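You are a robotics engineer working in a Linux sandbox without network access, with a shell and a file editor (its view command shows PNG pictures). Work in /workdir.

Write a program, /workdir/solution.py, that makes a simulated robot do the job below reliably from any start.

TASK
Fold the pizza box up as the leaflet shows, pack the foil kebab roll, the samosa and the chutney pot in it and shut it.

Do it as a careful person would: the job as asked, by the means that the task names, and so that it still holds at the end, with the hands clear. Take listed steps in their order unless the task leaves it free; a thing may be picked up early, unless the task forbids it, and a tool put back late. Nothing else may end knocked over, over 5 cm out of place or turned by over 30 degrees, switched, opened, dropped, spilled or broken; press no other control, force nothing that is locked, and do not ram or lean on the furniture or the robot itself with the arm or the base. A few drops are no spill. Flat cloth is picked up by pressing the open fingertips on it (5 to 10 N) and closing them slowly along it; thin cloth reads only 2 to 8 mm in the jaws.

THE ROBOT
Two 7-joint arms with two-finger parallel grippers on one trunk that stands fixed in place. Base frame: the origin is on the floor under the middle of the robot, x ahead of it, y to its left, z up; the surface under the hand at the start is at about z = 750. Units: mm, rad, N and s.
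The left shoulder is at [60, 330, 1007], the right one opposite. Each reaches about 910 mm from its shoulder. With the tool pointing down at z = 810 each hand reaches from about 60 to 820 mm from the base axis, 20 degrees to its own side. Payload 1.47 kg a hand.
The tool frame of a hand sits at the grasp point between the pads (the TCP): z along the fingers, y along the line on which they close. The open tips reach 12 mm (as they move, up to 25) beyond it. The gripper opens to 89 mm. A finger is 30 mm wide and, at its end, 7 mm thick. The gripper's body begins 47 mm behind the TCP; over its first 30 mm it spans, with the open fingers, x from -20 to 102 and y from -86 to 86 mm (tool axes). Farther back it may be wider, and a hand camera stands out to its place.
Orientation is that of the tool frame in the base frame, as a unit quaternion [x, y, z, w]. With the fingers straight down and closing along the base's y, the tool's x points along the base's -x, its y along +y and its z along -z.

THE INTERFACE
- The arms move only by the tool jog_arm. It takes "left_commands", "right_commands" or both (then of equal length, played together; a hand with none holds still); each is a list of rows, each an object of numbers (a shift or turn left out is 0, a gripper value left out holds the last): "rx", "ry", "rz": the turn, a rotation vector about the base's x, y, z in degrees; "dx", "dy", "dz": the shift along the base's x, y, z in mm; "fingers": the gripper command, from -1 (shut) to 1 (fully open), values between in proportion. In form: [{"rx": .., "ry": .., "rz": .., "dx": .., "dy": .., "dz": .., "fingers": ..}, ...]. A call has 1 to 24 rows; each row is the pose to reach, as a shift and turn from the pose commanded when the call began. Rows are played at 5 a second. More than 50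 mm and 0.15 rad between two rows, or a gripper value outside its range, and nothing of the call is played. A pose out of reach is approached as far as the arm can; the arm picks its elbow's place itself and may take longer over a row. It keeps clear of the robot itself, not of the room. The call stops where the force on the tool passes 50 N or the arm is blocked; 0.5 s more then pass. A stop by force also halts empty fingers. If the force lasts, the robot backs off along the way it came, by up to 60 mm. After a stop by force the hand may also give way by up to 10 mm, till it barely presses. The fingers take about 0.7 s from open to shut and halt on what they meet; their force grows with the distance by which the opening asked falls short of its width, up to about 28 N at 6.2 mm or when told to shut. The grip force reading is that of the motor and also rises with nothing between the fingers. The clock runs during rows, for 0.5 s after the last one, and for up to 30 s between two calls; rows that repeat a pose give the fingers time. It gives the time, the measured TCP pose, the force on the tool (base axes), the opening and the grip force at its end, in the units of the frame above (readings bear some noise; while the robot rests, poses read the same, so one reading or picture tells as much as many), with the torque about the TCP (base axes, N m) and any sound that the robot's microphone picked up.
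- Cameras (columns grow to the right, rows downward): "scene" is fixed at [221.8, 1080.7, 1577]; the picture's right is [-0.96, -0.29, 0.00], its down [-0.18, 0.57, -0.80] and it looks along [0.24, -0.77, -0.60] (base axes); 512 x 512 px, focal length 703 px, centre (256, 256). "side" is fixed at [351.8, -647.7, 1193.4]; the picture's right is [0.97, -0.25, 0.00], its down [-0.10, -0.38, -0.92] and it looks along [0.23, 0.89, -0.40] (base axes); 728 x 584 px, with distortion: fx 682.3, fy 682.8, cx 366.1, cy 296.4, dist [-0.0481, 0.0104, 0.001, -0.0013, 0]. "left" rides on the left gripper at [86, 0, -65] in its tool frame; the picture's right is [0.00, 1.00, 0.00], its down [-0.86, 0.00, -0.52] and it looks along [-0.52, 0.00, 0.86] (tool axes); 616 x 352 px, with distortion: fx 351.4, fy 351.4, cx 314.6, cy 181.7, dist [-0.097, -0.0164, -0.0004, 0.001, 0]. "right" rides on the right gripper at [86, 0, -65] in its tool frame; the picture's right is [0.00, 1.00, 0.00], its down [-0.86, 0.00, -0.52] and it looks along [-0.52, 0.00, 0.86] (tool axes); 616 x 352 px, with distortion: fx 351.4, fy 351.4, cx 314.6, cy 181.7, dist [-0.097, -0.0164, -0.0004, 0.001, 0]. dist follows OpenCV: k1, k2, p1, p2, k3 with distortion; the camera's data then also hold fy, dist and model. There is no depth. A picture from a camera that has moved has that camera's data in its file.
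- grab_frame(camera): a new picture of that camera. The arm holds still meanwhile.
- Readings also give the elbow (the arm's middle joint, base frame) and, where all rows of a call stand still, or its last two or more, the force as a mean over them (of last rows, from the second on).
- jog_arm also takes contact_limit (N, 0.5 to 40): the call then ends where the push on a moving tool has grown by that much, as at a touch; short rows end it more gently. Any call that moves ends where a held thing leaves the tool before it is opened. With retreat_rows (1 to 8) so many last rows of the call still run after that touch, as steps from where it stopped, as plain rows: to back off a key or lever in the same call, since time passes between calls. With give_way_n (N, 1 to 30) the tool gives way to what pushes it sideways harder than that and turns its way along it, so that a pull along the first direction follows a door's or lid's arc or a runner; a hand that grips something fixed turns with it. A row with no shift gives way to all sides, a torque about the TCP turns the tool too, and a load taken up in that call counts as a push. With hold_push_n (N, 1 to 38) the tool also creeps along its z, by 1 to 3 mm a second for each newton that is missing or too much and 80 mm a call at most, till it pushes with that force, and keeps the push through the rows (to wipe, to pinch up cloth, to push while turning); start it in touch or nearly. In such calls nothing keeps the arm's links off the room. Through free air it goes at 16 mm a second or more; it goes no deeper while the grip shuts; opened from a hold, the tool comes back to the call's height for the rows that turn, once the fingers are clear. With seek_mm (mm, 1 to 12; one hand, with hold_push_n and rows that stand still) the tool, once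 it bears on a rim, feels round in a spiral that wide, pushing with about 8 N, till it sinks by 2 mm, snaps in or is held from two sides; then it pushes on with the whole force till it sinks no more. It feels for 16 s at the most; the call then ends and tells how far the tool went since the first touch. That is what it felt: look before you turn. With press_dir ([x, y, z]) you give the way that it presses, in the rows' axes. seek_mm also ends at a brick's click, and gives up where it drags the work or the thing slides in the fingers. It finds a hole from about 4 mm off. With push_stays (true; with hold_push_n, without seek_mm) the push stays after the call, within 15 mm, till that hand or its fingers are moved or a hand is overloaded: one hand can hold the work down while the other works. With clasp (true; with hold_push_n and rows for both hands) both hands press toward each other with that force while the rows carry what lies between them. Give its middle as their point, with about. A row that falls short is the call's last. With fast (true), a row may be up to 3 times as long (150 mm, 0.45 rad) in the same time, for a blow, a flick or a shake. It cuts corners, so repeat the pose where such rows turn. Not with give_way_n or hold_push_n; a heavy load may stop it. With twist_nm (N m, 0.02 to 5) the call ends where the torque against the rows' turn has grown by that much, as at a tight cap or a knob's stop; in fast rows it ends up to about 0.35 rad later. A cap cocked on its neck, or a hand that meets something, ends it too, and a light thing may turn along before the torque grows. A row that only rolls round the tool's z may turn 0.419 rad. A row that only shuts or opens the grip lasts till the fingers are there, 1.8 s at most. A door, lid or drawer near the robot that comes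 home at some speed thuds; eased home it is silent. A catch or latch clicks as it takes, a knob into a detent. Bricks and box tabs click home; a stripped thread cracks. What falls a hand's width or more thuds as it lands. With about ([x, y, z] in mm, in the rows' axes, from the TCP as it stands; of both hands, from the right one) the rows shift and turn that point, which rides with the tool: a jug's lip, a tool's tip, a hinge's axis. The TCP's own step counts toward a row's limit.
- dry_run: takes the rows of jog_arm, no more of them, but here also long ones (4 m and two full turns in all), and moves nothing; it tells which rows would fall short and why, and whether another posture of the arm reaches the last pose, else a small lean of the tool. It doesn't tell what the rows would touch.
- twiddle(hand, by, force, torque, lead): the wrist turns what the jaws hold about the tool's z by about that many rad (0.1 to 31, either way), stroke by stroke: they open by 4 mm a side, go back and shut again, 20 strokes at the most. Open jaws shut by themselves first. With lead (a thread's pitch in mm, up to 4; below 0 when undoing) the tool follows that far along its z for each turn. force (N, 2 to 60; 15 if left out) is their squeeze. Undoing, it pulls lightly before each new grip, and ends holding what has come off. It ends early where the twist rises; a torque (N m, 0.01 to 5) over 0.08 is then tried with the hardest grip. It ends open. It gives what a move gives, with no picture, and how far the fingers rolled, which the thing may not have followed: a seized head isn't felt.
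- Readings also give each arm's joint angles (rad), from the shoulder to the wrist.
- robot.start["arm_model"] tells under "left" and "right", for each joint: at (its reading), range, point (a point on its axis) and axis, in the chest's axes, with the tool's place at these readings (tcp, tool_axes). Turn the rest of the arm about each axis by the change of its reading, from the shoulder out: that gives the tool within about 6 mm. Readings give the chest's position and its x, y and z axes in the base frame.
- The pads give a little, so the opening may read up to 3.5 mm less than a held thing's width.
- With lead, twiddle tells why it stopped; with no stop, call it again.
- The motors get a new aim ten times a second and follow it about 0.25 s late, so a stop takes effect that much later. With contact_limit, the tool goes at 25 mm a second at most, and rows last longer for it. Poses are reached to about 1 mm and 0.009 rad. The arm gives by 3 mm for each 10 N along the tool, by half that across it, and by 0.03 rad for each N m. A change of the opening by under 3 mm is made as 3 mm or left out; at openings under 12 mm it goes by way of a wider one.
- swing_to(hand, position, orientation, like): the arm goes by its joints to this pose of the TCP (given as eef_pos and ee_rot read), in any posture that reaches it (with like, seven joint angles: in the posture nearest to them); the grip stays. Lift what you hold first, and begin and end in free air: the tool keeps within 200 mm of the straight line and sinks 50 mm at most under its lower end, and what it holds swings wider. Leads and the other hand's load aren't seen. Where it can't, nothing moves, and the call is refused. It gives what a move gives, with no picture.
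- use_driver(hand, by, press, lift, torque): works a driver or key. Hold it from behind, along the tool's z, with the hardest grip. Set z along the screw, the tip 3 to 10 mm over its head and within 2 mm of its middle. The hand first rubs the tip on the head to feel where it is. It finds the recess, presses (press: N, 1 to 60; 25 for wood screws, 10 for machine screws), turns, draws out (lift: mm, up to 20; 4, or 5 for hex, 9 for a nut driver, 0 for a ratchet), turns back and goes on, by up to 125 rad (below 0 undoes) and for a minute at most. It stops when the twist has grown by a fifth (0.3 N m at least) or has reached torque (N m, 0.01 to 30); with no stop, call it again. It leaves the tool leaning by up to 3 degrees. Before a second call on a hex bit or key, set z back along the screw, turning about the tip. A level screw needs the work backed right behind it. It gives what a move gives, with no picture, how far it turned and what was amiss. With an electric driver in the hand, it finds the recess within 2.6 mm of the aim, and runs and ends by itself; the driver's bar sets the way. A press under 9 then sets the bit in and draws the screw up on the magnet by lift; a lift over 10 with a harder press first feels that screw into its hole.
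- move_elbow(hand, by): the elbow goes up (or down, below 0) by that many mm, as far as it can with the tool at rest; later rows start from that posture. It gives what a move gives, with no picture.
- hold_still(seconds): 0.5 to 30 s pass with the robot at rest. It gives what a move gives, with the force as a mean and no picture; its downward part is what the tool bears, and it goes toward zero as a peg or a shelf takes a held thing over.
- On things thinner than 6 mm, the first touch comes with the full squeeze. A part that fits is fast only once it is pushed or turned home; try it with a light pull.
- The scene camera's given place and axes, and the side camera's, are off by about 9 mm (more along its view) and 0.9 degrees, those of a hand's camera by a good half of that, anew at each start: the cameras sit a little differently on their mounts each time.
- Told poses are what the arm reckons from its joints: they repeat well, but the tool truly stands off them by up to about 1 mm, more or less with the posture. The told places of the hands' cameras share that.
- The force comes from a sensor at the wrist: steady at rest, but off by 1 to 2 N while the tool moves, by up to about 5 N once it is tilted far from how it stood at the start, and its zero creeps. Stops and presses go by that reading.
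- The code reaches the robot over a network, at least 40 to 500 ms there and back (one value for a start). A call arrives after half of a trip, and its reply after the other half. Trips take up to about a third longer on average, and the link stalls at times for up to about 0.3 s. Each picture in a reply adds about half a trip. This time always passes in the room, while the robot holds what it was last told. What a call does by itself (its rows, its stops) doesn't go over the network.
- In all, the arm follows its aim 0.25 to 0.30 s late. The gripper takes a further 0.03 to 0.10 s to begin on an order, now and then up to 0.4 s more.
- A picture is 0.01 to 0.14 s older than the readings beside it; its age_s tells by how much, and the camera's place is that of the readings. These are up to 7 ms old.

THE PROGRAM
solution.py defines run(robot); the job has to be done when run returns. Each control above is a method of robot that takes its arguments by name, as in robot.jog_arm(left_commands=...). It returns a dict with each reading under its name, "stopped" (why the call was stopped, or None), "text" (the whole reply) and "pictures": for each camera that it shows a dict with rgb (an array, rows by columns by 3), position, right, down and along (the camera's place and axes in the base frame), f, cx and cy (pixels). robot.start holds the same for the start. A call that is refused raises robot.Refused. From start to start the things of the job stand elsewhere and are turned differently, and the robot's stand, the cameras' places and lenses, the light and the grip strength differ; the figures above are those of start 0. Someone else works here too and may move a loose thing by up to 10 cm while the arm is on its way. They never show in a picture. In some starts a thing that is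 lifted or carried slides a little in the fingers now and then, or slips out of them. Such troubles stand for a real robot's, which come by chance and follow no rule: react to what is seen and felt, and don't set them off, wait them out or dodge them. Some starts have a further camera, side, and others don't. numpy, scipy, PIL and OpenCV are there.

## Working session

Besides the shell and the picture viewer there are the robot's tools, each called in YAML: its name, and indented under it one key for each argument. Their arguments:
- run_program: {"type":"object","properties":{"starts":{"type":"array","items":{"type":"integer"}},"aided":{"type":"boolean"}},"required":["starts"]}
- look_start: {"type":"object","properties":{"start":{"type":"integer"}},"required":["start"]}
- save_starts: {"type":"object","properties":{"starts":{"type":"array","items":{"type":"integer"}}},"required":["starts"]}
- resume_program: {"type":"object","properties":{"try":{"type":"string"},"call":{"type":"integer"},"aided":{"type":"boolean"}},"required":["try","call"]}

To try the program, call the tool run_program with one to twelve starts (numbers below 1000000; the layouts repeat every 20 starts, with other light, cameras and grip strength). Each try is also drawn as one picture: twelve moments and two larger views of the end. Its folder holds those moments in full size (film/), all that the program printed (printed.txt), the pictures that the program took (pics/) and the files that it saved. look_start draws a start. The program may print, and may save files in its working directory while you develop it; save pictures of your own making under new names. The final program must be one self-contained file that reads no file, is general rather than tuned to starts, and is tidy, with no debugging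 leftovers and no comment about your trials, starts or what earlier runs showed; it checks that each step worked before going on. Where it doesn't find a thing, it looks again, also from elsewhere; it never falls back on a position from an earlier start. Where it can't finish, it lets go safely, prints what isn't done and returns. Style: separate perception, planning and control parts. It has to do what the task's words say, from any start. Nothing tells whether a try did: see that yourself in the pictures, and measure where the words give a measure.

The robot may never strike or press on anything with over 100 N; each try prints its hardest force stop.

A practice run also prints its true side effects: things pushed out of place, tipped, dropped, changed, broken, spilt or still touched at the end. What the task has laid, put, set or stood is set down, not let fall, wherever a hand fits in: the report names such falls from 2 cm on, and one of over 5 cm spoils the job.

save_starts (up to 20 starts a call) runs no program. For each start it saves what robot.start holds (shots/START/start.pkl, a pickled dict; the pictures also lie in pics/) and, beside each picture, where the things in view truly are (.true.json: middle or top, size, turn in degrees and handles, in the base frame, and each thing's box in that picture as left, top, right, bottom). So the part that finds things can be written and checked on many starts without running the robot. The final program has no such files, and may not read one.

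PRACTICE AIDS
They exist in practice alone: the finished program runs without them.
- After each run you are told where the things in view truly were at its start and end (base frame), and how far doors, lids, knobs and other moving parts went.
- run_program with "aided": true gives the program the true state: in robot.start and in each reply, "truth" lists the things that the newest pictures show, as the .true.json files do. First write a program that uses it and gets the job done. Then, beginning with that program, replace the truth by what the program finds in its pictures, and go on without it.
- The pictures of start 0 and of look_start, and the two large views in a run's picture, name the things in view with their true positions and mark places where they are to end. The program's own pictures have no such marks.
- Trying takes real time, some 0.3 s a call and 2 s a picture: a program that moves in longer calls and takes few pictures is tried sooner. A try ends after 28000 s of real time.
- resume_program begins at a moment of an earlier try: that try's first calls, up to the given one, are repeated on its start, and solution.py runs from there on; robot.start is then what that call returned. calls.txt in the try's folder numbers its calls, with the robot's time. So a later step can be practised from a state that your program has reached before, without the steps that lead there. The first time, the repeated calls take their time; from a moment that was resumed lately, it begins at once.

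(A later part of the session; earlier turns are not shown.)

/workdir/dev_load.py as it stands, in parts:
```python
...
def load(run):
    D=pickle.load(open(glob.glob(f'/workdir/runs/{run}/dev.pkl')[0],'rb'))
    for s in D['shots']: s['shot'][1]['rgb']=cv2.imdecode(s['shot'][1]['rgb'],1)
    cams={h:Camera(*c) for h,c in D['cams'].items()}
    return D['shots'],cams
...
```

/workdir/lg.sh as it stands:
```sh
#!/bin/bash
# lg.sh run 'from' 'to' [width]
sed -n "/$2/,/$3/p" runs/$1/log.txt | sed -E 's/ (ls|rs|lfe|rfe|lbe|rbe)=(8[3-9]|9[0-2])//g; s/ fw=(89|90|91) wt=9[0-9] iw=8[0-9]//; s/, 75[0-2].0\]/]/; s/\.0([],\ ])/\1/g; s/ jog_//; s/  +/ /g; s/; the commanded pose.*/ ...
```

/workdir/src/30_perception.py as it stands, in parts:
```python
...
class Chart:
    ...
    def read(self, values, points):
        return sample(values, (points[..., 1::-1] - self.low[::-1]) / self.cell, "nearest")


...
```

View /workdir/runs/078_start51/film.png

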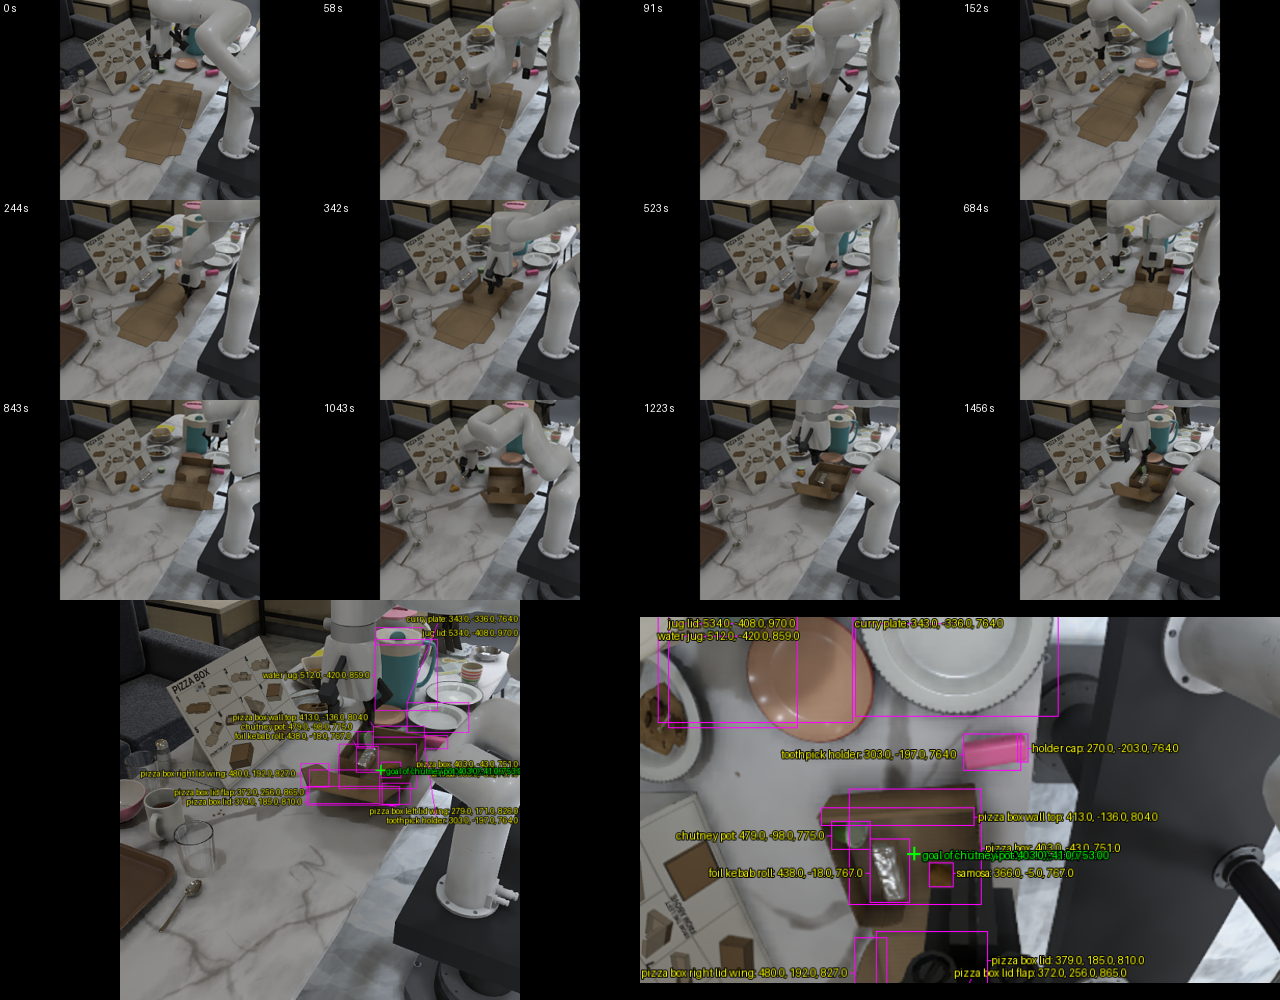

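```bash
cd /workdir && cat t23.py; python3 t23.py 075 078 2>&1 | cut -c1-210
```

```text
import re,glob,sys
for food in ('foil','samosa','chutney'):
  print(food)
  for d in sorted(sum((glob.glob(f'runs/{r}_start*') for r in sys.argv[1:]),[])):
    L=open(d+'/log.txt').read()
    m=re.search(r'STEP pack the %s.*?\n(DONE|FAILED)'%food,L,re.S)
    if not m: continue
    out=[]; on=False
    for l in m[0].split('\n'):
        if l.startswith('SETBACK'): out.append('||'); on=False
        k=re.search(r'(jog_|hold) (\w) \[\s*\S+\s+\S+\s+([\d.]+)\s*\] F\[(.*?)\] g([\d.]+)/([\d.]+)',l)
        if not k: continue
        z,g,s=float(k[3]),float(k[5]),float(k[6])
        if z<790 and g>15 and (on or g<{'foil':45,'samosa':60,'chutney':62}[food]) : on=True
        if on and g>15:
            t=f"{g:.0f}/{s:.1f}"+('^' if z>800 else '')+('!' if 'left the' in l else '')
            out.append(t)
    print(d[5:8],d[14:],' '.join(out[:17]))
foil
075 43 40/0.4 31/2.5 32/3.0 32/3.0^ 32/3.0^ 32/2.7^ 32/3.3^ 32/2.4 32/2.8 32/3.0 32/3.0 32/3.3 32/2.5 31/3.1 48/0.2 48/0.1^ 48/0.0^
075 44 || 40/0.1 32/2.7 32/2.9 32/3.2^ 32/2.5^ 32/2.9^ 32/3.0^ 32/2.6 32/3.0 32/2.3 32/2.1 32/3.3 32/2.7 32/2.7 48/0.1 48/0.1^
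075 46 40/0.1 31/3.2 31/2.8 31/2.8^ 31/2.9^ 31/2.1^ 32/2.9^ 32/2.5 31/2.2 31/2.3 32/2.7 32/3.1 31/3.5 31/3.2 48/0.2 48/0.0^ 48/0.1^
075 47 40/0.0 32/2.9 32/3.2 32/3.0^ 32/3.0^ 32/2.7^ 32/3.0^ 32/2.7 32/3.3 32/3.0 32/3.3 32/3.1 32/3.1 31/2.1 48/0.0 48/0.1^ 48/0.1^
075 50 40/0.1 32/3.6 31/3.4 31/3.1^ 31/3.2^ 31/2.7^ 31/3.0^ 31/3.3 31/2.9 31/3.2 31/3.4 31/2.8 32/3.1 48/0.0 48/0.0^ 48/0.0^ 48/0.1^
075 52 40/1.0 32/2.8 32/2.6 32/2.7^ 32/3.4^ 32/2.8^ 32/2.4^ 32/3.1^ 32/2.7 32/3.3 32/2.8 32/2.5 32/2.6 32/3.1 48/0.1 48/0.0^ 48/0.0^
075 54 40/0.3 32/2.6 32/2.5 32/3.0^ 32/3.0^ 32/3.1^ 32/2.4^ 32/2.8 32/2.3 32/2.7 32/2.6 32/3.0 32/3.2 32/2.7 48/0.0 48/0.0^ 48/0.0^
075 61 40/0.1 32/2.5 32/2.5 32/2.7^ 32/3.1^ 32/2.8^ 32/3.0^ 32/3.3^ 32/3.0 32/2.3 32/3.1 32/2.9 32/2.4 32/2.7 48/0.0 48/0.0^ 48/0.0^
075 69 40/0.3 32/2.9 32/2.6 32/2.6^ 32/2.6^ 32/2.9^ 32/3.1^ 32/2.4^ 32/2.5 32/2.9 32/3.0 32/3.0 32/3.4 32/3.2 48/0.1 48/0.1^ 48/0.1^
075 71 40/0.5 32/3.2 32/2.8 32/3.3^ 32/2.9^ 32/2.9^ 32/2.9^ 32/3.1 32/2.5 32/2.7 32/3.0 32/2.7 32/3.0 32/2.9 48/0.1 48/0.1^ 48/0.0^
075 76 40/0.1 32/2.8 32/3.4 32/2.5^ 32/2.7^ 32/3.1^ 32/3.2^ 32/2.7 32/2.6 32/2.8 32/2.7 32/3.3 32/2.4 32/2.8 48/0.1 48/0.1^ 48/0.0^
078 40 40/0.0 31/3.0 31/2.6 31/3.3^ 31/2.5^ 31/2.7^ 46/0.0^ || || 40/0.0 31/3.0 31/3.2 31/3.2^ 31/2.9^ 31/2.8^ 31/2.8^ 31/3.0
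078 43 40/0.1 32/4.1 32/2.8 32/2.9^ 32/2.8^ 32/3.3^ 46/0.1^ || || || ||
078 45 40/0.1 33/5.0 32/3.3^! 32/2.9^ 32/2.5^ 32/2.7^ 32/2.2^ 46/0.0^ || || || 40/0.2 30/0.3 ||
078 48 40/0.2 32/3.0 32/2.4 32/2.9^ 32/3.2^ 46/0.1^ || 40/0.1 32/2.9 32/2.8 32/3.0^ 32/2.6^ 32/2.1^ 32/2.5 32/2.4 32/3.1 32/2.7
078 51 40/0.3 31/3.5 32/3.4 32/3.4^ 32/2.9^ 46/0.1^ || 40/0.3 31/2.9 32/2.7 32/3.2^ 32/3.4^ 32/3.3^ 32/2.6^ 32/3.1 32/3.2 32/2.8
078 54 40/0.1 32/2.7 32/2.1 32/2.5^ 32/2.4^ 32/2.3^ 45/0.0^ || 40/0.0 32/2.7 32/2.4 32/2.6^ 32/2.5^ 32/2.4^ 32/2.5 32/2.0 32/2.5
078 56 41/0.1 30/1.1! 30/1.0 30/0.9 30/0.0^ || 40/0.0 30/1.4 31/1.6! 30/1.3 30/0.1^ || 40/0.1 30/0.8 31/1.2 30/0.0^ ||
078 58 41/0.3 32/2.0 32/2.5 32/2.2^ 32/2.7^ 32/2.2^ 46/0.0^ || 40/0.5 33/3.9 32/2.6 32/2.9^ 32/2.3^ 32/2.6^ 32/3.3^ 32/2.4 32/2.4
samosa
075 43 57/0.1 48/0.4 46/7.3 46/6.9 46/7.2^ 46/7.1^ 46/7.6^ 46/7.0^ 46/7.1 46/6.4 46/7.4 46/7.6 46/6.6 46/7.3 46/7.3 61/0.0 61/0.1^
075 44 57/0.1 48/0.7! 48/0.4 46/7.0 46/6.7 46/6.8^ 46/6.7^ 46/7.2^ 46/7.0^ 46/6.3^ 46/6.8 46/6.6 46/7.0 46/7.1 46/7.0 46/6.6 61/0.1
075 46 57/0.1 47/4.2 47/3.9 47/4.2^ 47/4.0^ 47/4.4^ 47/4.3 47/4.2 47/4.2 47/4.6 47/4.3 47/3.6 47/4.0 47/4.1 61/0.0 61/0.0^ 61/0.1^
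075 47 57/0.1 48/1.6! 48/1.5 48/1.5 48/1.6^ 47/0.0^ 44/0.0^ || 57/0.1 48/1.7! 48/1.5 48/1.4 48/1.7^ 48/0.8^ 46/6.2^ 46/6.8^ 46/6.6
075 50 57/0.0 49/0.0! 47/3.2 47/3.1 47/2.9^ 47/2.7^ 47/2.6^ 47/2.7 47/2.8 47/3.2 47/3.0 47/3.2 47/3.6 47/2.8 47/3.4 61/0.1 61/0.1^
075 52 57/0.0 48/0.5 46/8.0 46/7.7 46/7.9^ 46/7.7^ 46/7.7^ 46/8.5^ 46/8.2 46/7.7 46/8.0 46/7.8 46/7.6 46/7.6 46/8.3 61/0.0 61/0.2^
075 54 57/0.1 46/0.2 45/4.8 45/4.6^ 45/3.9^ 45/4.4^ 42/0.0^! 42/0.0^ 42/0.0^ || || ||
075 61 57/0.0 46/14.8 47/2.6! 47/1.6 47/2.3^ 47/2.0^ 47/1.8^ 47/1.9 47/2.1 47/1.9 47/2.6 47/2.2 47/1.9 47/2.6 47/2.1 61/0.1 61/0.1^
075 69 57/0.1 48/1.8 48/1.2 46/6.1 46/6.6^ 46/6.2^ 46/6.6^ 46/6.3^ 46/6.0 46/5.8 46/6.0 46/6.5 46/6.1 46/6.1 46/6.6 61/0.1 61/0.0^
075 71 57/0.0 48/1.9 48/2.5 48/2.0^ 48/2.5^ 48/2.9^ 48/2.6 48/2.4 48/2.4 48/2.1 48/2.6 48/2.3 48/1.4 48/2.3 61/0.1 61/0.0^ 61/0.0^
075 76 57/0.0 47/1.2! 48/1.6 48/1.7 48/2.1^ 48/1.5^ 48/2.2^ 48/1.5 48/1.5 48/1.4 48/2.2 48/1.8 48/1.8 48/1.7 48/1.4 61/0.1 61/0.0^
078 40 56/0.0 48/1.8 46/8.1 46/8.1 46/8.6^ 46/8.1^ 46/8.2^ 59/0.1^ || || || ||
078 48 56/0.0 48/2.1 48/2.1 47/2.0^ 48/2.0^ 47/1.8^ 46/7.1^ 60/0.2^ || 56/1.1 51/8.1 51/8.1 51/8.6^ 51/8.7^ 51/8.1^ 50/8.3^ 50/8.4
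078 51 56/0.0 47/5.1 47/4.5 47/4.5^ 47/4.4^ 47/4.8^ 60/0.1^ || 56/0.1 47/4.9 47/4.3 47/4.5^ 47/4.4^ 47/4.2^ 47/4.1 47/4.4 47/4.1
078 54 56/0.1 47/3.3 47/3.4 47/3.6^ 47/3.3^ 47/3.4^ 59/0.1^ || || || ||
078 58 56/0.1 47/2.6 47/2.2 47/2.5^ 47/2.2^ 47/2.4^ 59/0.1^ || || 56/0.1 48/2.8 48/2.1 48/3.2^ 48/3.0^ 48/2.8^ 48/3.1^ 48/2.3
chutney
075 43 59/0.0 51/6.1! 59/0.2! 51/1.9! 51/14.5! 51/1.9! 51/2.8 51/2.7 51/2.6^ 51/2.4^ 51/2.0^ 51/2.2 51/2.5 51/2.5 51/2.5 51/2.3 51/2.7
075 44 59/0.1 51/3.2! 51/3.8 51/3.5 51/3.4^ 51/2.9^ 51/3.0^ 51/3.3 51/3.1 51/3.2 51/2.9 51/3.3 51/3.3 51/3.0 51/1.9 63/0.0 63/0.2^
075 46 59/0.1 51/14.3! 51/3.0! 51/2.1! 51/2.9! 51/12.8! 51/11.6! 51/10.7! 51/8.8! 51/24.4! 51/17.1! 51/2.9! 51/14.4! 51/7.0! 51/2.7! 51/3.2 51/3.0
075 47 59/0.1 50/2.1! 50/2.4! 50/2.7 50/2.5 50/2.6^ 50/2.6^ 50/2.2^ 50/2.9 50/2.3 50/2.7 50/2.9 50/2.3 50/2.5 50/2.3 50/2.8 63/0.0
075 50 59/0.1 50/1.0 50/16.4 50/16.7 50/17.3^ 50/16.8^ 50/17.3^ 50/17.1^ 50/17.3 50/17.1 50/17.2 50/17.1 50/17.4 50/17.4 50/17.4 63/0.1 63/0.1^
075 52 59/0.0 50/2.7 50/2.1 50/2.7^ 50/2.6^ 50/2.5^ 50/3.2 50/2.7 50/2.3 50/2.3 50/2.5 50/2.3 50/2.8 50/2.5 63/0.0 63/0.2^ 63/0.1^
075 61 59/0.1 50/27.4 50/2.6! 50/2.8 50/2.7^ 50/2.6^ 50/2.7^ 50/3.2 50/3.0 50/3.2 50/3.2 50/2.7 50/2.8 50/2.7 54/1.9 63/0.0 63/0.1^
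075 69 59/0.1 50/2.2 50/2.4 50/2.3^ 50/2.4^ 50/2.4^ 50/2.9 50/2.5 50/2.5 50/2.5 50/2.5 50/2.5 50/2.5 50/3.1 63/0.1 63/0.0^ 63/0.1^
075 71 59/0.2 51/22.8 51/23.0 51/22.6^ 51/23.4^ 51/22.8^ 51/22.7 51/22.5 51/22.6 51/22.7 51/22.5 51/23.0 51/23.0 51/23.5 63/0.0 63/0.2^ 63/0.0^
075 76 59/0.1 50/1.8 50/1.1 50/16.5 50/17.2^ 50/17.0^ 50/17.6^ 50/17.2 50/17.0 50/17.1 50/16.9 50/16.9 50/17.8 50/17.0 63/0.0 63/0.0^ 63/0.2^
078 51 56/0.1 50/18.4 50/18.2 50/18.6^ 50/17.6^ 61/0.1^ || 56/0.0 46/0.5 46/0.0 || 56/0.1 46/0.9 46/0.2 || 56/0.0 46/0.4
078 58 56/0.1 50/19.7 50/20.4 50/19.8^ 50/19.6^ 50/20.1^ 61/0.1^ || 56/0.0 50/20.3 50/19.9 50/19.8^ 50/20.2^ 50/19.9^ 50/20.1 50/20.2 50/19.5
```

```bash
cd /workdir && grep -n "^STEP" runs/078_start51/log.txt; python3 - <<'EOF'
import pickle
D=pickle.load(open('/workdir/runs/078_start51/dev.pkl','rb'))
last={}
for i,s in enumerate(D['shots']):
    for n in ('toothpick holder','peach saucer','curry plate','water jug'):
        t=s['truth'].get(n)
        if t and last.get(n)!=t['centre']: print(i,s['n'],s['step'],n,t['centre'],t['yaw'],s['truth']['pizza box']['centre']); last[n]=t['centre']
EOF
```

```text
1:STEP find the blank and the foods call 0 cpu 1
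14:STEP fold one side up call 15 cpu 4
57:STEP fold the other side up call 55 cpu 5
137:STEP fold the back ears in call 132 cpu 8
185:STEP fold the front ears in call 176 cpu 11
223:STEP stand the front wall up and roll it over call 210 cpu 13
340:STEP fold the lid's right wing up call 324 cpu 15
388:STEP fold the lid's flap up call 369 cpu 16
442:STEP fold the lid's left wing up call 420 cpu 18
487:STEP raise the lid call 462 cpu 20
526:STEP pack the foil kebab roll call 498 cpu 22
616:STEP pack the samosa call 584 cpu 32
681:STEP pack the chutney pot call 644 cpu 43
0 1 find the blank and the foods toothpick holder [329.0, -161.0, 764.0] -46.0 [419.0, 198.0, 751.0]
0 1 find the blank and the foods peach saucer [495.0, -195.0, 761.0] -90.0 [419.0, 198.0, 751.0]
2 6 find the blank and the foods curry plate [346.0, -317.0, 764.0] -50.0 [419.0, 198.0, 751.0]
2 6 find the blank and the foods water jug [510.0, -414.0, 859.0] 28.0 [419.0, 198.0, 751.0]
40 339 fold the lid's right wing up toothpick holder [305.0, -196.0, 764.0] 100.0 [417.0, -128.0, 752.0]
41 343 fold the lid's right wing up curry plate [343.0, -336.0, 764.0] -54.0 [417.0, -128.0, 752.0]
41 343 fold the lid's right wing up water jug [512.0, -419.0, 859.0] 26.0 [417.0, -128.0, 752.0]
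55 476 raise the lid toothpick holder [303.0, -197.0, 764.0] 100.0 [416.0, -128.0, 752.0]
63 532 pack the foil kebab roll water jug [512.0, -420.0, 859.0] 26.0 [415.0, 5.0, 751.0]
67 540 pack the foil kebab roll peach saucer [497.0, -279.0, 761.0] -88.0 [415.0, 5.0, 751.0]
```

```bash
cd /workdir && sed -n 470,478p runs/078_start56/calls.txt | cut -c1-330; cat > solution.py <<'EOF'
def run(robot):
    for i in range(3):
        r=robot.hold_still(seconds=0.5); print(r['right_finger_gap'],r['right_gripper_force'])
    p=robot.grab_frame(camera='right'); t=p['truth']
    print([x for x in (t['things'] if isinstance(t,dict) else t) if 'roll' in x['name']])
EOF
```

```text
470 811.1 s grab_frame
471 812.3 s jog_arm
472 815.0 s jog_arm
473 816.4 s jog_arm
474 818.0 s jog_arm
475 818.8 s jog_arm
476 820.1 s jog_arm
477 821.3 s jog_arm
478 822.4 s jog_arm
```

resume_program:
  try: "078_start56"
  call: 475
  aided: true

```text
start 56: the program ran to its end; ended at 822 s after 4 calls; force stops 0; side effects: kebab roll broken; kebab roll is still touched; picture: runs/079_start56/film.png
truly, at the start (base frame, mm): pizza box middle [477.0, -36.0, 751.0], turned 24.0 degrees; foil kebab roll middle [684.0, -3.0, 764.0], turned 77.0 degrees; pizza box inside top [476.0, -35.0, 753.0], turned 24.0 degrees; samosa middle [639.0, 243.0, 764.0], turned 158.0 degrees; chutney pot middle [695.0, -126.0, 764.0], turned -148.0 degrees; tumbler middle [630.0, 395.0, 796.0], turned -90.0 degrees; pizza box right lid wing middle [477.0, 231.0, 751.0], turned to 0.0 degrees (shut 90.0, open 0.0); pizza box right back ear middle [536.0, 124.0, 751.0], turned to 0.0 degrees (shut 90.0, open 0.0); pizza box left front ear middle [418.0, -196.0, 751.0], turned to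 -0.0 degrees (shut 90.0, open 0.0); toothpick holder middle [379.0, -261.0, 764.0], turned -46.0 degrees; mug middle [765.0, 375.0, 797.0], turned 110.0 degrees; holder cap middle [354.0, -284.0, 764.0], turned -49.0 degrees; pizza box front wall middle [527.0, -149.0, 751.0], turned to -0.0 degrees (shut 90.0, open 0.0); pizza box wall top middle [539.0, -176.0, 751.0], turned to -0.0 degrees (shut 90.0, open 0.0); pizza box left side middle [369.0, -84.0, 751.0], turned to 0.0 degrees (shut 90.0, open 0.0); pizza box inner wall middle [550.0, -203.0, 751.0], turned to -0.0 degrees (shut 90.0, open 0.0)
truly, at the end (base frame, mm): pizza box middle [415.0, -45.0, 751.0], turned 8.0 degrees; foil kebab roll middle [683.0, -2.0, 766.0], turned 79.0 degrees; pizza box inside top [415.0, -43.0, 753.0], turned 8.0 degrees; samosa middle [639.0, 243.0, 764.0], turned 158.0 degrees; chutney pot middle [695.0, -126.0, 764.0], turned -148.0 degrees; box leaflet middle [839.0, -35.0, 878.0], turned -90.0 degrees; pizza box right side middle [505.0, -32.0, 778.0], turned to 89.9 degrees (shut 90.0, open 0.0); pizza box right back ear middle [463.0, 59.0, 778.0], turned to 85.5 degrees (shut 90.0, open 0.0); pizza box lid flap middle [374.0, 249.0, 872.0], turned to 99.6 degrees (shut 90.0, open 0.0); pizza box right front ear middle [489.0, -129.0, 778.0], turned to 89.6 degrees (shut 90.0, open 0.0); pizza box right lid wing middle [483.0, 190.0, 830.0], turned to 50.0 degrees (shut 90.0, open 0.0); pizza box inner wall middle [427.0, -134.0, 778.0], turned to 86.0 degrees (shut 90.0, open 0.0); pizza box wall top middle [428.0, -137.0, 804.0], turned to 93.2 degrees (shut 90.0, open 0.0); pizza box front wall middle [428.0, -141.0, 778.0], turned to 89.5 degrees (shut 90.0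, open 0.0); pizza box back wall middle [398.0, 75.0, 763.0], turned to 26.4 degrees (shut 90.0, open 0.0); pizza box left lid wing middle [283.0, 163.0, 830.0], turned to 46.0 degrees (shut 90.0, open 0.0)
truly, parts that move: pizza box right lid wing turns from 90 (shut) to 0 (open) degrees: 0 at the start, 0 to 96.4 on the way, 50 at the end; pizza box right back ear turns from 90 (shut) to 0 (open) degrees: 0 at the start, -75 to 152.2 on the way, 85.5 at the end; pizza box left front ear turns from 90 (shut) to 0 (open) degrees: -0 at the start, -75.2 to 153.1 on the way, 89.6 at the end; pizza box front wall turns from 90 (shut) to 0 (open) degrees: -0 at the start, -0 to 90.6 on the way, 89.5 at the end; pizza box wall top turns from 90 (shut) to 0 (open) degrees: -0 at the start, -0 to 97.9 on the way, 93.2 at the end; pizza box left side turns from 90 (shut) to 0 (open) degrees: 0 at the start, 0 to 160 on the way, 89.7 at the end; pizza box inner wall turns from 90 (shut) to 0 (open) degrees: -0 at the start, -0 to 109.5 on the way, 86 at the end; pizza box right front ear turns from 90 (shut) to 0 (open) degrees: -0 at the start, -75 to 150.3 on the way, 89.6 at the end
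30.4 1.6
30.4 1.2
30.4 1.5
[{'name': 'foil kebab roll', 'centre': [683.0, -2.0, 766.0], 'size': [105.0, 36.0, 28.0], 'yaw': 79.0, 'tilt': 10, 'foot_top_z': [749.0, 783.0]}]
```

```bash
cd /workdir && python3 t23.py 063 064 071 2>&1 | sed -n '/^foil/,/^samosa/p' | cut -c1-110
```

```text
foil
063 10 40/0.3 36/2.0 34/3.4 34/1.5 32/3.7 31/3.6^ 31/3.4^ 31/3.3^ 31/2.9^ 31/3.4 31/2.7 31/3.2 31/3.7 48/0.2 4
063 12 39/0.3 36/1.4 33/2.0 31/3.1 31/3.4 31/3.0^ 31/3.9^ 31/3.4^ 31/3.6^ 31/3.5^ 31/3.7 31/3.0 31/3.2 31/3.4 
063 3 40/0.1 36/0.0! 37/1.3 33/1.5 31/3.8 31/3.6 31/3.6^ 31/4.2^ 31/4.2^ 31/3.3^ 31/3.3 31/3.4 31/3.3 31/3.6 3
063 4 || 39/0.1 36/1.6 34/1.0! 34/2.0 29/3.3! 29/3.2 29/3.3 29/3.5^ 29/3.6^ 29/3.5^ 29/3.6^ 29/3.2^ 29/3.2 29/
063 6 39/0.1 35/1.0 33/2.4! 33/1.3 30/4.2 30/4.0 30/4.8^ 30/4.3^ 30/4.8^ 30/4.4^ 30/3.8 30/4.0 30/4.2 30/4.0 3
063 7 || 39/0.0 37/1.1 34/3.1 33/1.2! 31/3.0 32/2.9 32/2.7^ 32/2.5^ 32/2.6^ 32/2.7^ 32/3.1 32/3.3 32/2.7 31/2.
063 8 39/0.1 37/2.1! 35/1.3 34/3.3 33/1.6! 30/4.1 30/4.1 30/4.2^ 30/4.0^ 30/4.0^ 30/4.4^ 30/4.4 30/3.8 30/4.5 
064 21 39/0.4 36/1.1 32/2.6 30/3.5 31/3.8 31/4.1^ 31/3.7^ 31/3.9^ 31/3.8^ 31/4.3 31/4.3 31/3.5 31/3.8 31/3.5 3
064 34 39/0.1 36/0.6 33/1.9 31/4.0 31/3.8 31/3.1^ 31/3.6^ 31/3.3^ 31/3.7^ 31/3.9 31/3.5 31/3.6 31/3.7 31/4.0 3
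071 40 40/0.4 37/1.5 34/1.9 31/2.7 31/3.0 31/3.0^ 31/3.2^ 31/3.1^ 31/2.5^ 31/3.2 31/3.4 31/3.6 31/2.6 31/3.1 3
071 41 39/0.0 36/0.2! 36/0.4 34/3.4! 33/1.5 32/4.8! 31/3.3 31/2.9 31/2.8^ 31/2.8^ 31/2.7^ 31/2.9^ 31/2.3 31/2.
071 42 39/0.5 37/1.4 33/1.1! 33/1.6 31/3.5 31/2.3 31/2.8^ 30/0.1^! 27/0.1^ 24/0.0^ || 39/0.1 36/0.5 29/13.5 33
071 45 40/1.5 36/2.4 34/4.0 33/1.0^! 31/3.3^ 31/3.7^ 31/3.1^ 31/3.9^ 31/3.5^ 31/3.3^ 31/3.1^ 31/3.8^ 48/0.2^ 4
071 49 39/0.0 36/2.0 34/3.5 33/1.9! 30/4.3 30/4.6 30/3.6^ 30/4.6^ 30/3.8^ 30/4.7^ 30/4.4^ 30/4.5 30/4.5 30/4.4
071 51 39/0.1 36/1.5 33/2.4! 32/1.7 30/1.1! 30/1.2! 30/0.7 28/0.4! 28/0.8 24/2.3! 24/2.0 || 38/0.1 52/0.1 52/0
071 53 39/0.5 37/1.3 34/2.3! 33/1.6 31/3.1 31/3.9 31/3.5^ 31/4.4^ 31/4.3^ 31/3.9^ 31/3.6^ 31/4.5 31/4.2 31/3.7
071 55 39/0.1 37/0.6 34/1.7! 34/1.8 30/3.3 30/3.1 30/2.8^ 30/2.5^ 30/3.7^ 30/3.3^ 30/3.7 30/2.9 30/3.3 30/2.8 
071 56 40/1.1 36/1.3 32/1.8 31/4.1 31/3.3 31/3.4^ 31/3.8^ 31/4.1^ 31/4.1^ 31/3.6 31/3.1 31/2.7 31/3.6 31/3.4 3
071 57 40/0.5 36/1.0 33/2.0! 33/1.5 31/3.4 31/4.1 31/3.4^ 31/3.4^ 31/3.5^ 31/3.1^ 31/3.2 31/3.2 31/3.6 31/3.4 
071 58 39/0.1 37/0.8 34/3.1 33/1.1! 32/2.5 30/5.6 30/5.5 30/6.2^ 30/5.9^ 30/6.2^ 30/5.9^ 30/6.0 30/5.8 30/5.6 
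071 59 40/0.1 36/0.1! 37/2.0 33/2.0! 33/1.5 31/3.0 31/2.9 31/3.1^ 31/2.5^ 31/3.1^ 31/2.7^ 31/2.7 31/3.2 31/3.2
samosa
```

```bash
cd /workdir && cat > mkx.py <<'EOF'
import sys
open('solution.py','w').write('''
import numpy as np
from scipy.spatial.transform import Rotation
def run(robot):
    PLAN=%s; hand='right'; rng=np.random.default_rng(%s)
    R=Rotation.from_quat(robot.start[hand+'_ee_rot']).as_matrix(); y=R[:,1]*[1,1,0]; off=0
    def go(g,d=0):
        return robot.jog_arm(**{hand+'_commands':[dict(dx=float(y[0]*d),dy=float(y[1]*d),fingers=2*g/88.8-1)]})
    for steps,n in PLAN:
        out=[]
        for i in range(n):
            new=rng.uniform(-1.5,1.5); go(steps[0],new-off); off=new; t=''
            for g in steps[1:]:
                r=go(g); t+='!' if r['stopped'] else ''
                if r[hand+'_gripper_force']>6: t+=f"({r[hand+'_finger_gap']}/{r[hand+'_gripper_force']})"
            r=robot.hold_still(seconds=0.5); out.append(f"{t}{r[hand+'_finger_gap']}/{r[hand+'_gripper_force']}")
        print(steps,' '.join(out))
    go(50)
'''%(sys.argv[1],sys.argv[2] if len(sys.argv)>2 else 0))
EOF
python3 mkx.py '[((41,33.5),14),((41,32.5),14),((41,31.5),14),((41,30.5),14),((41,33.5),3)]'
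```

```text
(no output)
```

resume_program:
  try: "078_start56"
  call: 473
  aided: true

```text
start 56: the program ran to its end; ended at 1019 s after 178 calls; force stops 0; side effects: kebab roll broken; picture: runs/080_start56/film.png
truly, at the start (base frame, mm): pizza box middle [477.0, -36.0, 751.0], turned 24.0 degrees; foil kebab roll middle [684.0, -3.0, 764.0], turned 77.0 degrees; pizza box inside top [476.0, -35.0, 753.0], turned 24.0 degrees; samosa middle [639.0, 243.0, 764.0], turned 158.0 degrees; chutney pot middle [695.0, -126.0, 764.0], turned -148.0 degrees; tumbler middle [630.0, 395.0, 796.0], turned -90.0 degrees; pizza box right lid wing middle [477.0, 231.0, 751.0], turned to 0.0 degrees (shut 90.0, open 0.0); pizza box right back ear middle [536.0, 124.0, 751.0], turned to 0.0 degrees (shut 90.0, open 0.0); pizza box left front ear middle [418.0, -196.0, 751.0], turned to -0.0 degrees (shut 90.0, open 0.0); toothpick holder middle [379.0, -261.0, 764.0], turned -46.0 degrees; mug middle [765.0, 375.0, 797.0], turned 110.0 degrees; holder cap middle [354.0, -284.0, 764.0], turned -49.0 degrees; pizza box front wall middle [527.0, -149.0, 751.0], turned to -0.0 degrees (shut 90.0, open 0.0); pizza box wall top middle [539.0, -176.0, 751.0], turned to -0.0 degrees (shut 90.0, open 0.0); pizza box left side middle [369.0, -84.0, 751.0], turned to 0.0 degrees (shut 90.0, open 0.0); pizza box inner wall middle [550.0, -203.0, 751.0], turned to -0.0 degrees (shut 90.0, open 0.0)
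truly, at the end (base frame, mm): pizza box middle [415.0, -45.0, 751.0], turned 8.0 degrees; foil kebab roll middle [683.0, 4.0, 764.0], turned 78.0 degrees; pizza box inside top [415.0, -43.0, 753.0], turned 8.0 degrees; samosa middle [639.0, 243.0, 764.0], turned 158.0 degrees; chutney pot middle [695.0, -126.0, 764.0], turned -148.0 degrees; box leaflet middle [839.0, -35.0, 878.0], turned -90.0 degrees; pizza box right side middle [505.0, -32.0, 778.0], turned to 89.9 degrees (shut 90.0, open 0.0); pizza box right back ear middle [463.0, 59.0, 778.0], turned to 85.5 degrees (shut 90.0, open 0.0); pizza box right front ear middle [489.0, -129.0, 778.0], turned to 89.6 degrees (shut 90.0, open 0.0); pizza box lid flap middle [374.0, 249.0, 872.0], turned to 99.6 degrees (shut 90.0, open 0.0); pizza box right lid wing middle [483.0, 190.0, 830.0], turned to 50.0 degrees (shut 90.0, open 0.0); pizza box inner wall middle [427.0, -134.0, 778.0], turned to 86.0 degrees (shut 90.0, open 0.0); pizza box wall top middle [428.0, -137.0, 804.0], turned to 93.2 degrees (shut 90.0, open 0.0); pizza box front wall middle [428.0, -141.0, 778.0], turned to 89.5 degrees (shut 90.0, open 0.0); pizza box back wall middle [398.0, 75.0, 763.0], turned to 26.4 degrees (shut 90.0, open 0.0); pizza box left lid wing middle [283.0, 163.0, 830.0], turned to 46.0 degrees (shut 90.0, open 0.0)
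truly, parts that move: pizza box right lid wing turns from 90 (shut) to 0 (open) degrees: 0 at the start, 0 to 96.4 on the way, 50 at the end; pizza box right back ear turns from 90 (shut) to 0 (open) degrees: 0 at the start, -75 to 152.2 on the way, 85.5 at the end; pizza box left front ear turns from 90 (shut) to 0 (open) degrees: -0 at the start, -75.2 to 153.1 on the way, 89.6 at the end; pizza box front wall turns from 90 (shut) to 0 (open) degrees: -0 at the start, -0 to 90.6 on the way, 89.5 at the end; pizza box wall top turns from 90 (shut) to 0 (open) degrees: -0 at the start, -0 to 97.9 on the way, 93.2 at the end; pizza box left side turns from 90 (shut) to 0 (open) degrees: 0 at the start, 0 to 160 on the way, 89.7 at the end; pizza box inner wall turns from 90 (shut) to 0 (open) degrees: -0 at the start, -0 to 109.5 on the way, 86 at the end; pizza box right front ear turns from 90 (shut) to 0 (open) degrees: -0 at the start, -75 to 150.3 on the way, 89.6 at the end
(41, 33.5) 33.2/1.8 33.5/1.2 32.9/1.8 !34.1/1.8 34.1/0.8 33.2/0.3 33.5/0.5 33.5/0.3 31.9/0.5 33.5/0.2 33.5/0.5 31.9/1.1 33.2/1.1 33.5/0.6
(41, 32.5) !30.4/1.9 32.5/0.4 32.9/0.6 30.7/1.0 31.3/1.9 32.5/0.4 32.5/0.7 32.9/0.9 31.9/0.6 31.3/0.9 32.5/0.1 32.9/0.4 32.9/0.5 30.7/0.9
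(41, 31.5) !31.9/1.3 30.7/0.0 30.1/1.1 32.5/0.5 31.6/1.0 31.6/0.3 30.4/1.5 31.6/0.5 31.6/0.5 !31.3/1.4 30.1/1.0 30.4/0.8 31.6/0.5 31.9/1.1
(41, 30.5) 29.1/1.6 30.4/0.1 30.4/1.0 30.7/0.6 30.1/1.2 30.4/0.7 !31.3/1.7 29.1/1.5 30.4/1.3 30.4/0.2 30.7/0.4 29.4/0.7 30.7/0.5 !29.4/1.0
(41, 33.5) 33.5/0.6 33.5/1.4 33.5/0.6
```

```bash
cd /workdir && for r in 071_start56 075_start76; do ./lg.sh $r 'STEP pack the foil' 'DONE' 150 | sed -E 's/ (ls|rs|lfe|rfe|lbe|rbe|fw|wt|iw|bw|l|lf|llw|rlw)=-?[0-9]+//g' | grep -A10 "^FOOD" | sed -n 3,12p; done; ls runs/079_start56 runs/079_start56/pics; python3 - <<'EOF'
import json,glob
from scipy.spatial.transform import Rotation
print(open(glob.glob('/workdir/runs/079_start56/pics/*.json')[-1]).read()[:600])
EOF
```

```text
FOOD 50 foil kebab roll s=0.66 [683.5 -2.5] 79 ([684, -3, 764], 77, 0)
 # 422 725.5 r [668.1 -2.4 835.3] F[ 0.5 -0.1 0.1] g58.0/0 [[414, -44] 8]
 # 423 728.1 r [678.3 -2.9 786.6] F[ 0.3 -0.4 0.1] g58.0/0 [[414, -44] 8]
 # 424 729.1 r [679.4 -2.8 782.6] F[0.3 0.1 1. ] g39.7/1.1 [[414, -44] 8]
 # 425 730.1 r [679.1 -2.9 782.6] F[-0.3 0. 0.8] g35.6/1.3 [[414, -44] 8]
 # 426 731.2 r [679.1 -3. 782.8] F[-0.1 -0.4 0.9] g32.5/1.8 [[414, -44] 8]
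 # 427 732.2 r [679.1 -3.1 782.9] F[ 0.1 -0.3 0.5] g30.7/4.1 [[414, -44] 8]
 # 428 733.5 r [678.6 -2.3 797.6] F[ 0.1 0. -0.7] g30.7/3.3 [[414, -44] 8]
 # 429 734.7 r [675.7 -2.8 856.5] F[ 0.2 -0.4 -0.6] g30.7/3.4 [[414, -44] 8]
 # 430 736.5 r [558.1 -11. 857.5] F[ 0.3 -0.1 -0.6] g30.7/3.8 [[414, -44] 8]
FOOD 59 foil kebab roll s=0.50 [686.5 -4. ] 79 ([684, -3, 764], 77, 0)
 # 480 974.5 l [671.7 -4.1 835.4] F[-0.1 -0.3 0.6] g58.3/0.1 [[416, -43] 8]
 # 481 978.1 l [681.8 -4.6 786.5] F[-0.5 -0.1 0.6] g58.3/0 [[416, -43] 8]
 # 482 979.7 l [682.5 -4.7 782.7] F[ 0.1 -0.1 0.6] g40.3/0.1 [[416, -43] 8]
 # 483 981 l [682.3 -5.1 783.7] F[ 0. -0.5 2.5] g31.6/2.8 [[416, -43] 8]
 # 484 982.5 l [682.1 -4.4 797.4] F[-0.4 0. -0.2] g31.6/3.4 [[416, -43] 8]
 # 485 984.1 l [679.4 -4.3 856.8] F[-0.1 -0.1 -0.5] g31.6/2.5 [[416, -43] 8]
 # 486 986.1 l [561.9 -10.9 857.9] F[-0.5 -0.3 -0.2] g31.6/2.7 [[416, -43] 8]
 # 487 988.2 l [446.6 -18.8 860. ] F[-0.1 -0.6 -0.2] g31.6/3.1 [[416, -43] 8]
FIT 60 q=1.00 err -0.2 0.7 0.2/49.2/99.7/46.4/27.6/-0.9
runs/079_start56:
calls.txt
film
film.png
pics
printed.txt
solution.py

runs/079_start56/pics:
533_right.json
533_right.png
{"position": [682.3, 82.2, 848.6], "right": [0.9594, -0.1952, 0.2034], "down": [-0.271, -0.8375, 0.4745], "along": [0.0777, -0.5104, -0.8565], "f": 351.4, "cx": 314.6, "cy": 181.7, "fy": 351.4, "dist": [-0.097, -0.0164, -0.0004, 0.001, 0], "model": "radial", "age_s": 0.027}
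```

View /workdir/runs/079_start56/film.png

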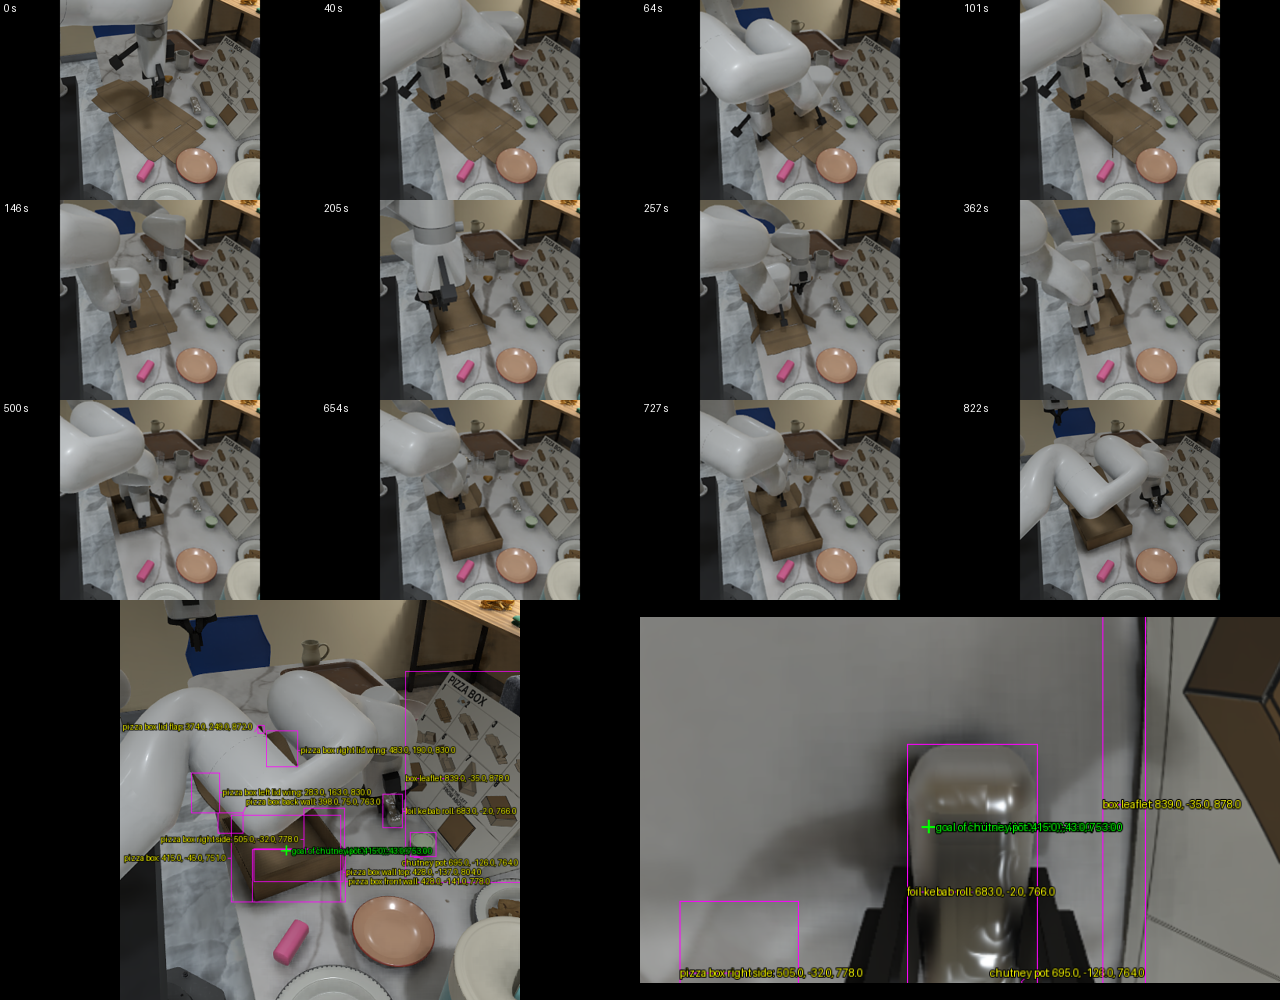

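```bash
cd /workdir && python3 mkx.py '[((41,38,34.9,31.8),40)]' 1
```

```text
(no output)
```

resume_program:
  try: "078_start56"
  call: 473
  aided: true

```text
start 56: the program ran to its end; ended at 1049 s after 201 calls; force stops 0; side effects: kebab roll broken; picture: runs/081_start56/film.png
truly, at the start (base frame, mm): pizza box middle [477.0, -36.0, 751.0], turned 24.0 degrees; foil kebab roll middle [684.0, -3.0, 764.0], turned 77.0 degrees; pizza box inside top [476.0, -35.0, 753.0], turned 24.0 degrees; samosa middle [639.0, 243.0, 764.0], turned 158.0 degrees; chutney pot middle [695.0, -126.0, 764.0], turned -148.0 degrees; tumbler middle [630.0, 395.0, 796.0], turned -90.0 degrees; pizza box right lid wing middle [477.0, 231.0, 751.0], turned to 0.0 degrees (shut 90.0, open 0.0); pizza box right back ear middle [536.0, 124.0, 751.0], turned to 0.0 degrees (shut 90.0, open 0.0); pizza box left front ear middle [418.0, -196.0, 751.0], turned to -0.0 degrees (shut 90.0, open 0.0); toothpick holder middle [379.0, -261.0, 764.0], turned -46.0 degrees; mug middle [765.0, 375.0, 797.0], turned 110.0 degrees; holder cap middle [354.0, -284.0, 764.0], turned -49.0 degrees; pizza box front wall middle [527.0, -149.0, 751.0], turned to -0.0 degrees (shut 90.0, open 0.0); pizza box wall top middle [539.0, -176.0, 751.0], turned to -0.0 degrees (shut 90.0, open 0.0); pizza box left side middle [369.0, -84.0, 751.0], turned to 0.0 degrees (shut 90.0, open 0.0); pizza box inner wall middle [550.0, -203.0, 751.0], turned to -0.0 degrees (shut 90.0, open 0.0)
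truly, at the end (base frame, mm): pizza box middle [415.0, -45.0, 751.0], turned 8.0 degrees; foil kebab roll middle [682.0, 7.0, 764.0], turned 78.0 degrees; pizza box inside top [415.0, -43.0, 753.0], turned 8.0 degrees; samosa middle [639.0, 243.0, 764.0], turned 158.0 degrees; chutney pot middle [695.0, -126.0, 764.0], turned -148.0 degrees; box leaflet middle [839.0, -35.0, 878.0], turned -90.0 degrees; pizza box right side middle [505.0, -32.0, 778.0], turned to 89.9 degrees (shut 90.0, open 0.0); pizza box right back ear middle [463.0, 59.0, 778.0], turned to 85.5 degrees (shut 90.0, open 0.0); pizza box lid flap middle [374.0, 249.0, 872.0], turned to 99.6 degrees (shut 90.0, open 0.0); pizza box right lid wing middle [483.0, 190.0, 830.0], turned to 50.0 degrees (shut 90.0, open 0.0); pizza box inner wall middle [427.0, -134.0, 778.0], turned to 86.0 degrees (shut 90.0, open 0.0); pizza box wall top middle [428.0, -137.0, 804.0], turned to 93.2 degrees (shut 90.0, open 0.0); pizza box front wall middle [428.0, -141.0, 778.0], turned to 89.5 degrees (shut 90.0, open 0.0); pizza box back wall middle [398.0, 75.0, 763.0], turned to 26.4 degrees (shut 90.0, open 0.0); pizza box left lid wing middle [283.0, 163.0, 830.0], turned to 46.0 degrees (shut 90.0, open 0.0); pizza box lid middle [383.0, 180.0, 814.0], turned to -0.9 degrees (shut 90.0, open 0.0)
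truly, parts that move: pizza box right lid wing turns from 90 (shut) to 0 (open) degrees: 0 at the start, 0 to 50 on the way, 50 at the end; pizza box right back ear turns from 90 (shut) to 0 (open) degrees: 0 at the start, 0 to 85.5 on the way, 85.5 at the end; pizza box left front ear turns from 90 (shut) to 0 (open) degrees: -0 at the start, -0 to -0 on the way, -0 at the end; pizza box front wall turns from 90 (shut) to 0 (open) degrees: -0 at the start, -0 to 89.5 on the way, 89.5 at the end; pizza box wall top turns from 90 (shut) to 0 (open) degrees: -0 at the start, -0 to 93.2 on the way, 93.2 at the end; pizza box left side turns from 90 (shut) to 0 (open) degrees: 0 at the start, 0 to 0 on the way, 0 at the end; pizza box inner wall turns from 90 (shut) to 0 (open) degrees: -0 at the start, -0 to 86 on the way, 86 at the end; pizza box right side turns from 90 (shut) to 0 (open) degrees: 89.9 at the start, 89.9 to 89.9 on the way, 89.9 at the end
(41, 38, 34.9, 31.8) !31.6/2.6 31.6/2.6 !31.6/2.5 !31.6/2.9 31.9/2.6 31.9/2.6 31.6/3.2 31.6/2.3 31.6/2.8 !32.9/2.1 31.6/3.5 !31.6/2.1 32.5/4.4 !31.9/2.7 !30.7/3.0 !31.3/2.2 32.5/3.9 31.9/2.5 31.3/2.7 32.5/3.1 32.5/3.1 !31.3/2.8 31.9/2.9 !31.3/2.3 32.5/3.4 31.6/3.8 !32.9/1.4 31.6/2.0 30.1/0.9 !32.5/1.7 32.5/0.8 30.7/0.4 31.3/0.5 31.9/1.7 30.4/1.3 31.9/1.8 !30.7/1.4 31.3/0.3 31.3/2.2 31.9/1.9
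```

```bash
cd /workdir && python3 - <<'EOF'
s=open('mkx.py').read()
s=s.replace("    def go(g,d=0):","""    if UPRIGHT:
        h=np.arctan2(R[1,0],R[0,0]); U=Rotation.from_rotvec([0,0,h]).as_matrix()@np.diag([1.,-1,-1]); rv=np.degrees(Rotation.from_matrix(U@R.T).as_rotvec())
        d=np.array([683.5,-2.5,UPRIGHT])-robot.start[hand+'_eef_pos']; y=U[:,1]
        robot.jog_arm(right_commands=[dict(fingers=.3)])
        r=robot.jog_arm(right_commands=[dict(dx=d[0]*k,dy=d[1]*k,dz=d[2]*k,rx=rv[0]*k,ry=rv[1]*k,rz=rv[2]*k) for k in (.25,.5,.75,1)]); print(r['right_eef_pos'],r['right_ft_force'])
    def go(g,d=0):""").replace("PLAN=%s;","UPRIGHT=%s; PLAN=%s;").replace("%(sys.argv[1],","%(sys.argv[3] if len(sys.argv)>3 else 0,sys.argv[1],")
open('mkx.py','w').write(s)
EOF
python3 mkx.py '[((41,38,34.9,31.8),40),((41,31.5),30)]' 1 779
```

```text
(no output)
```

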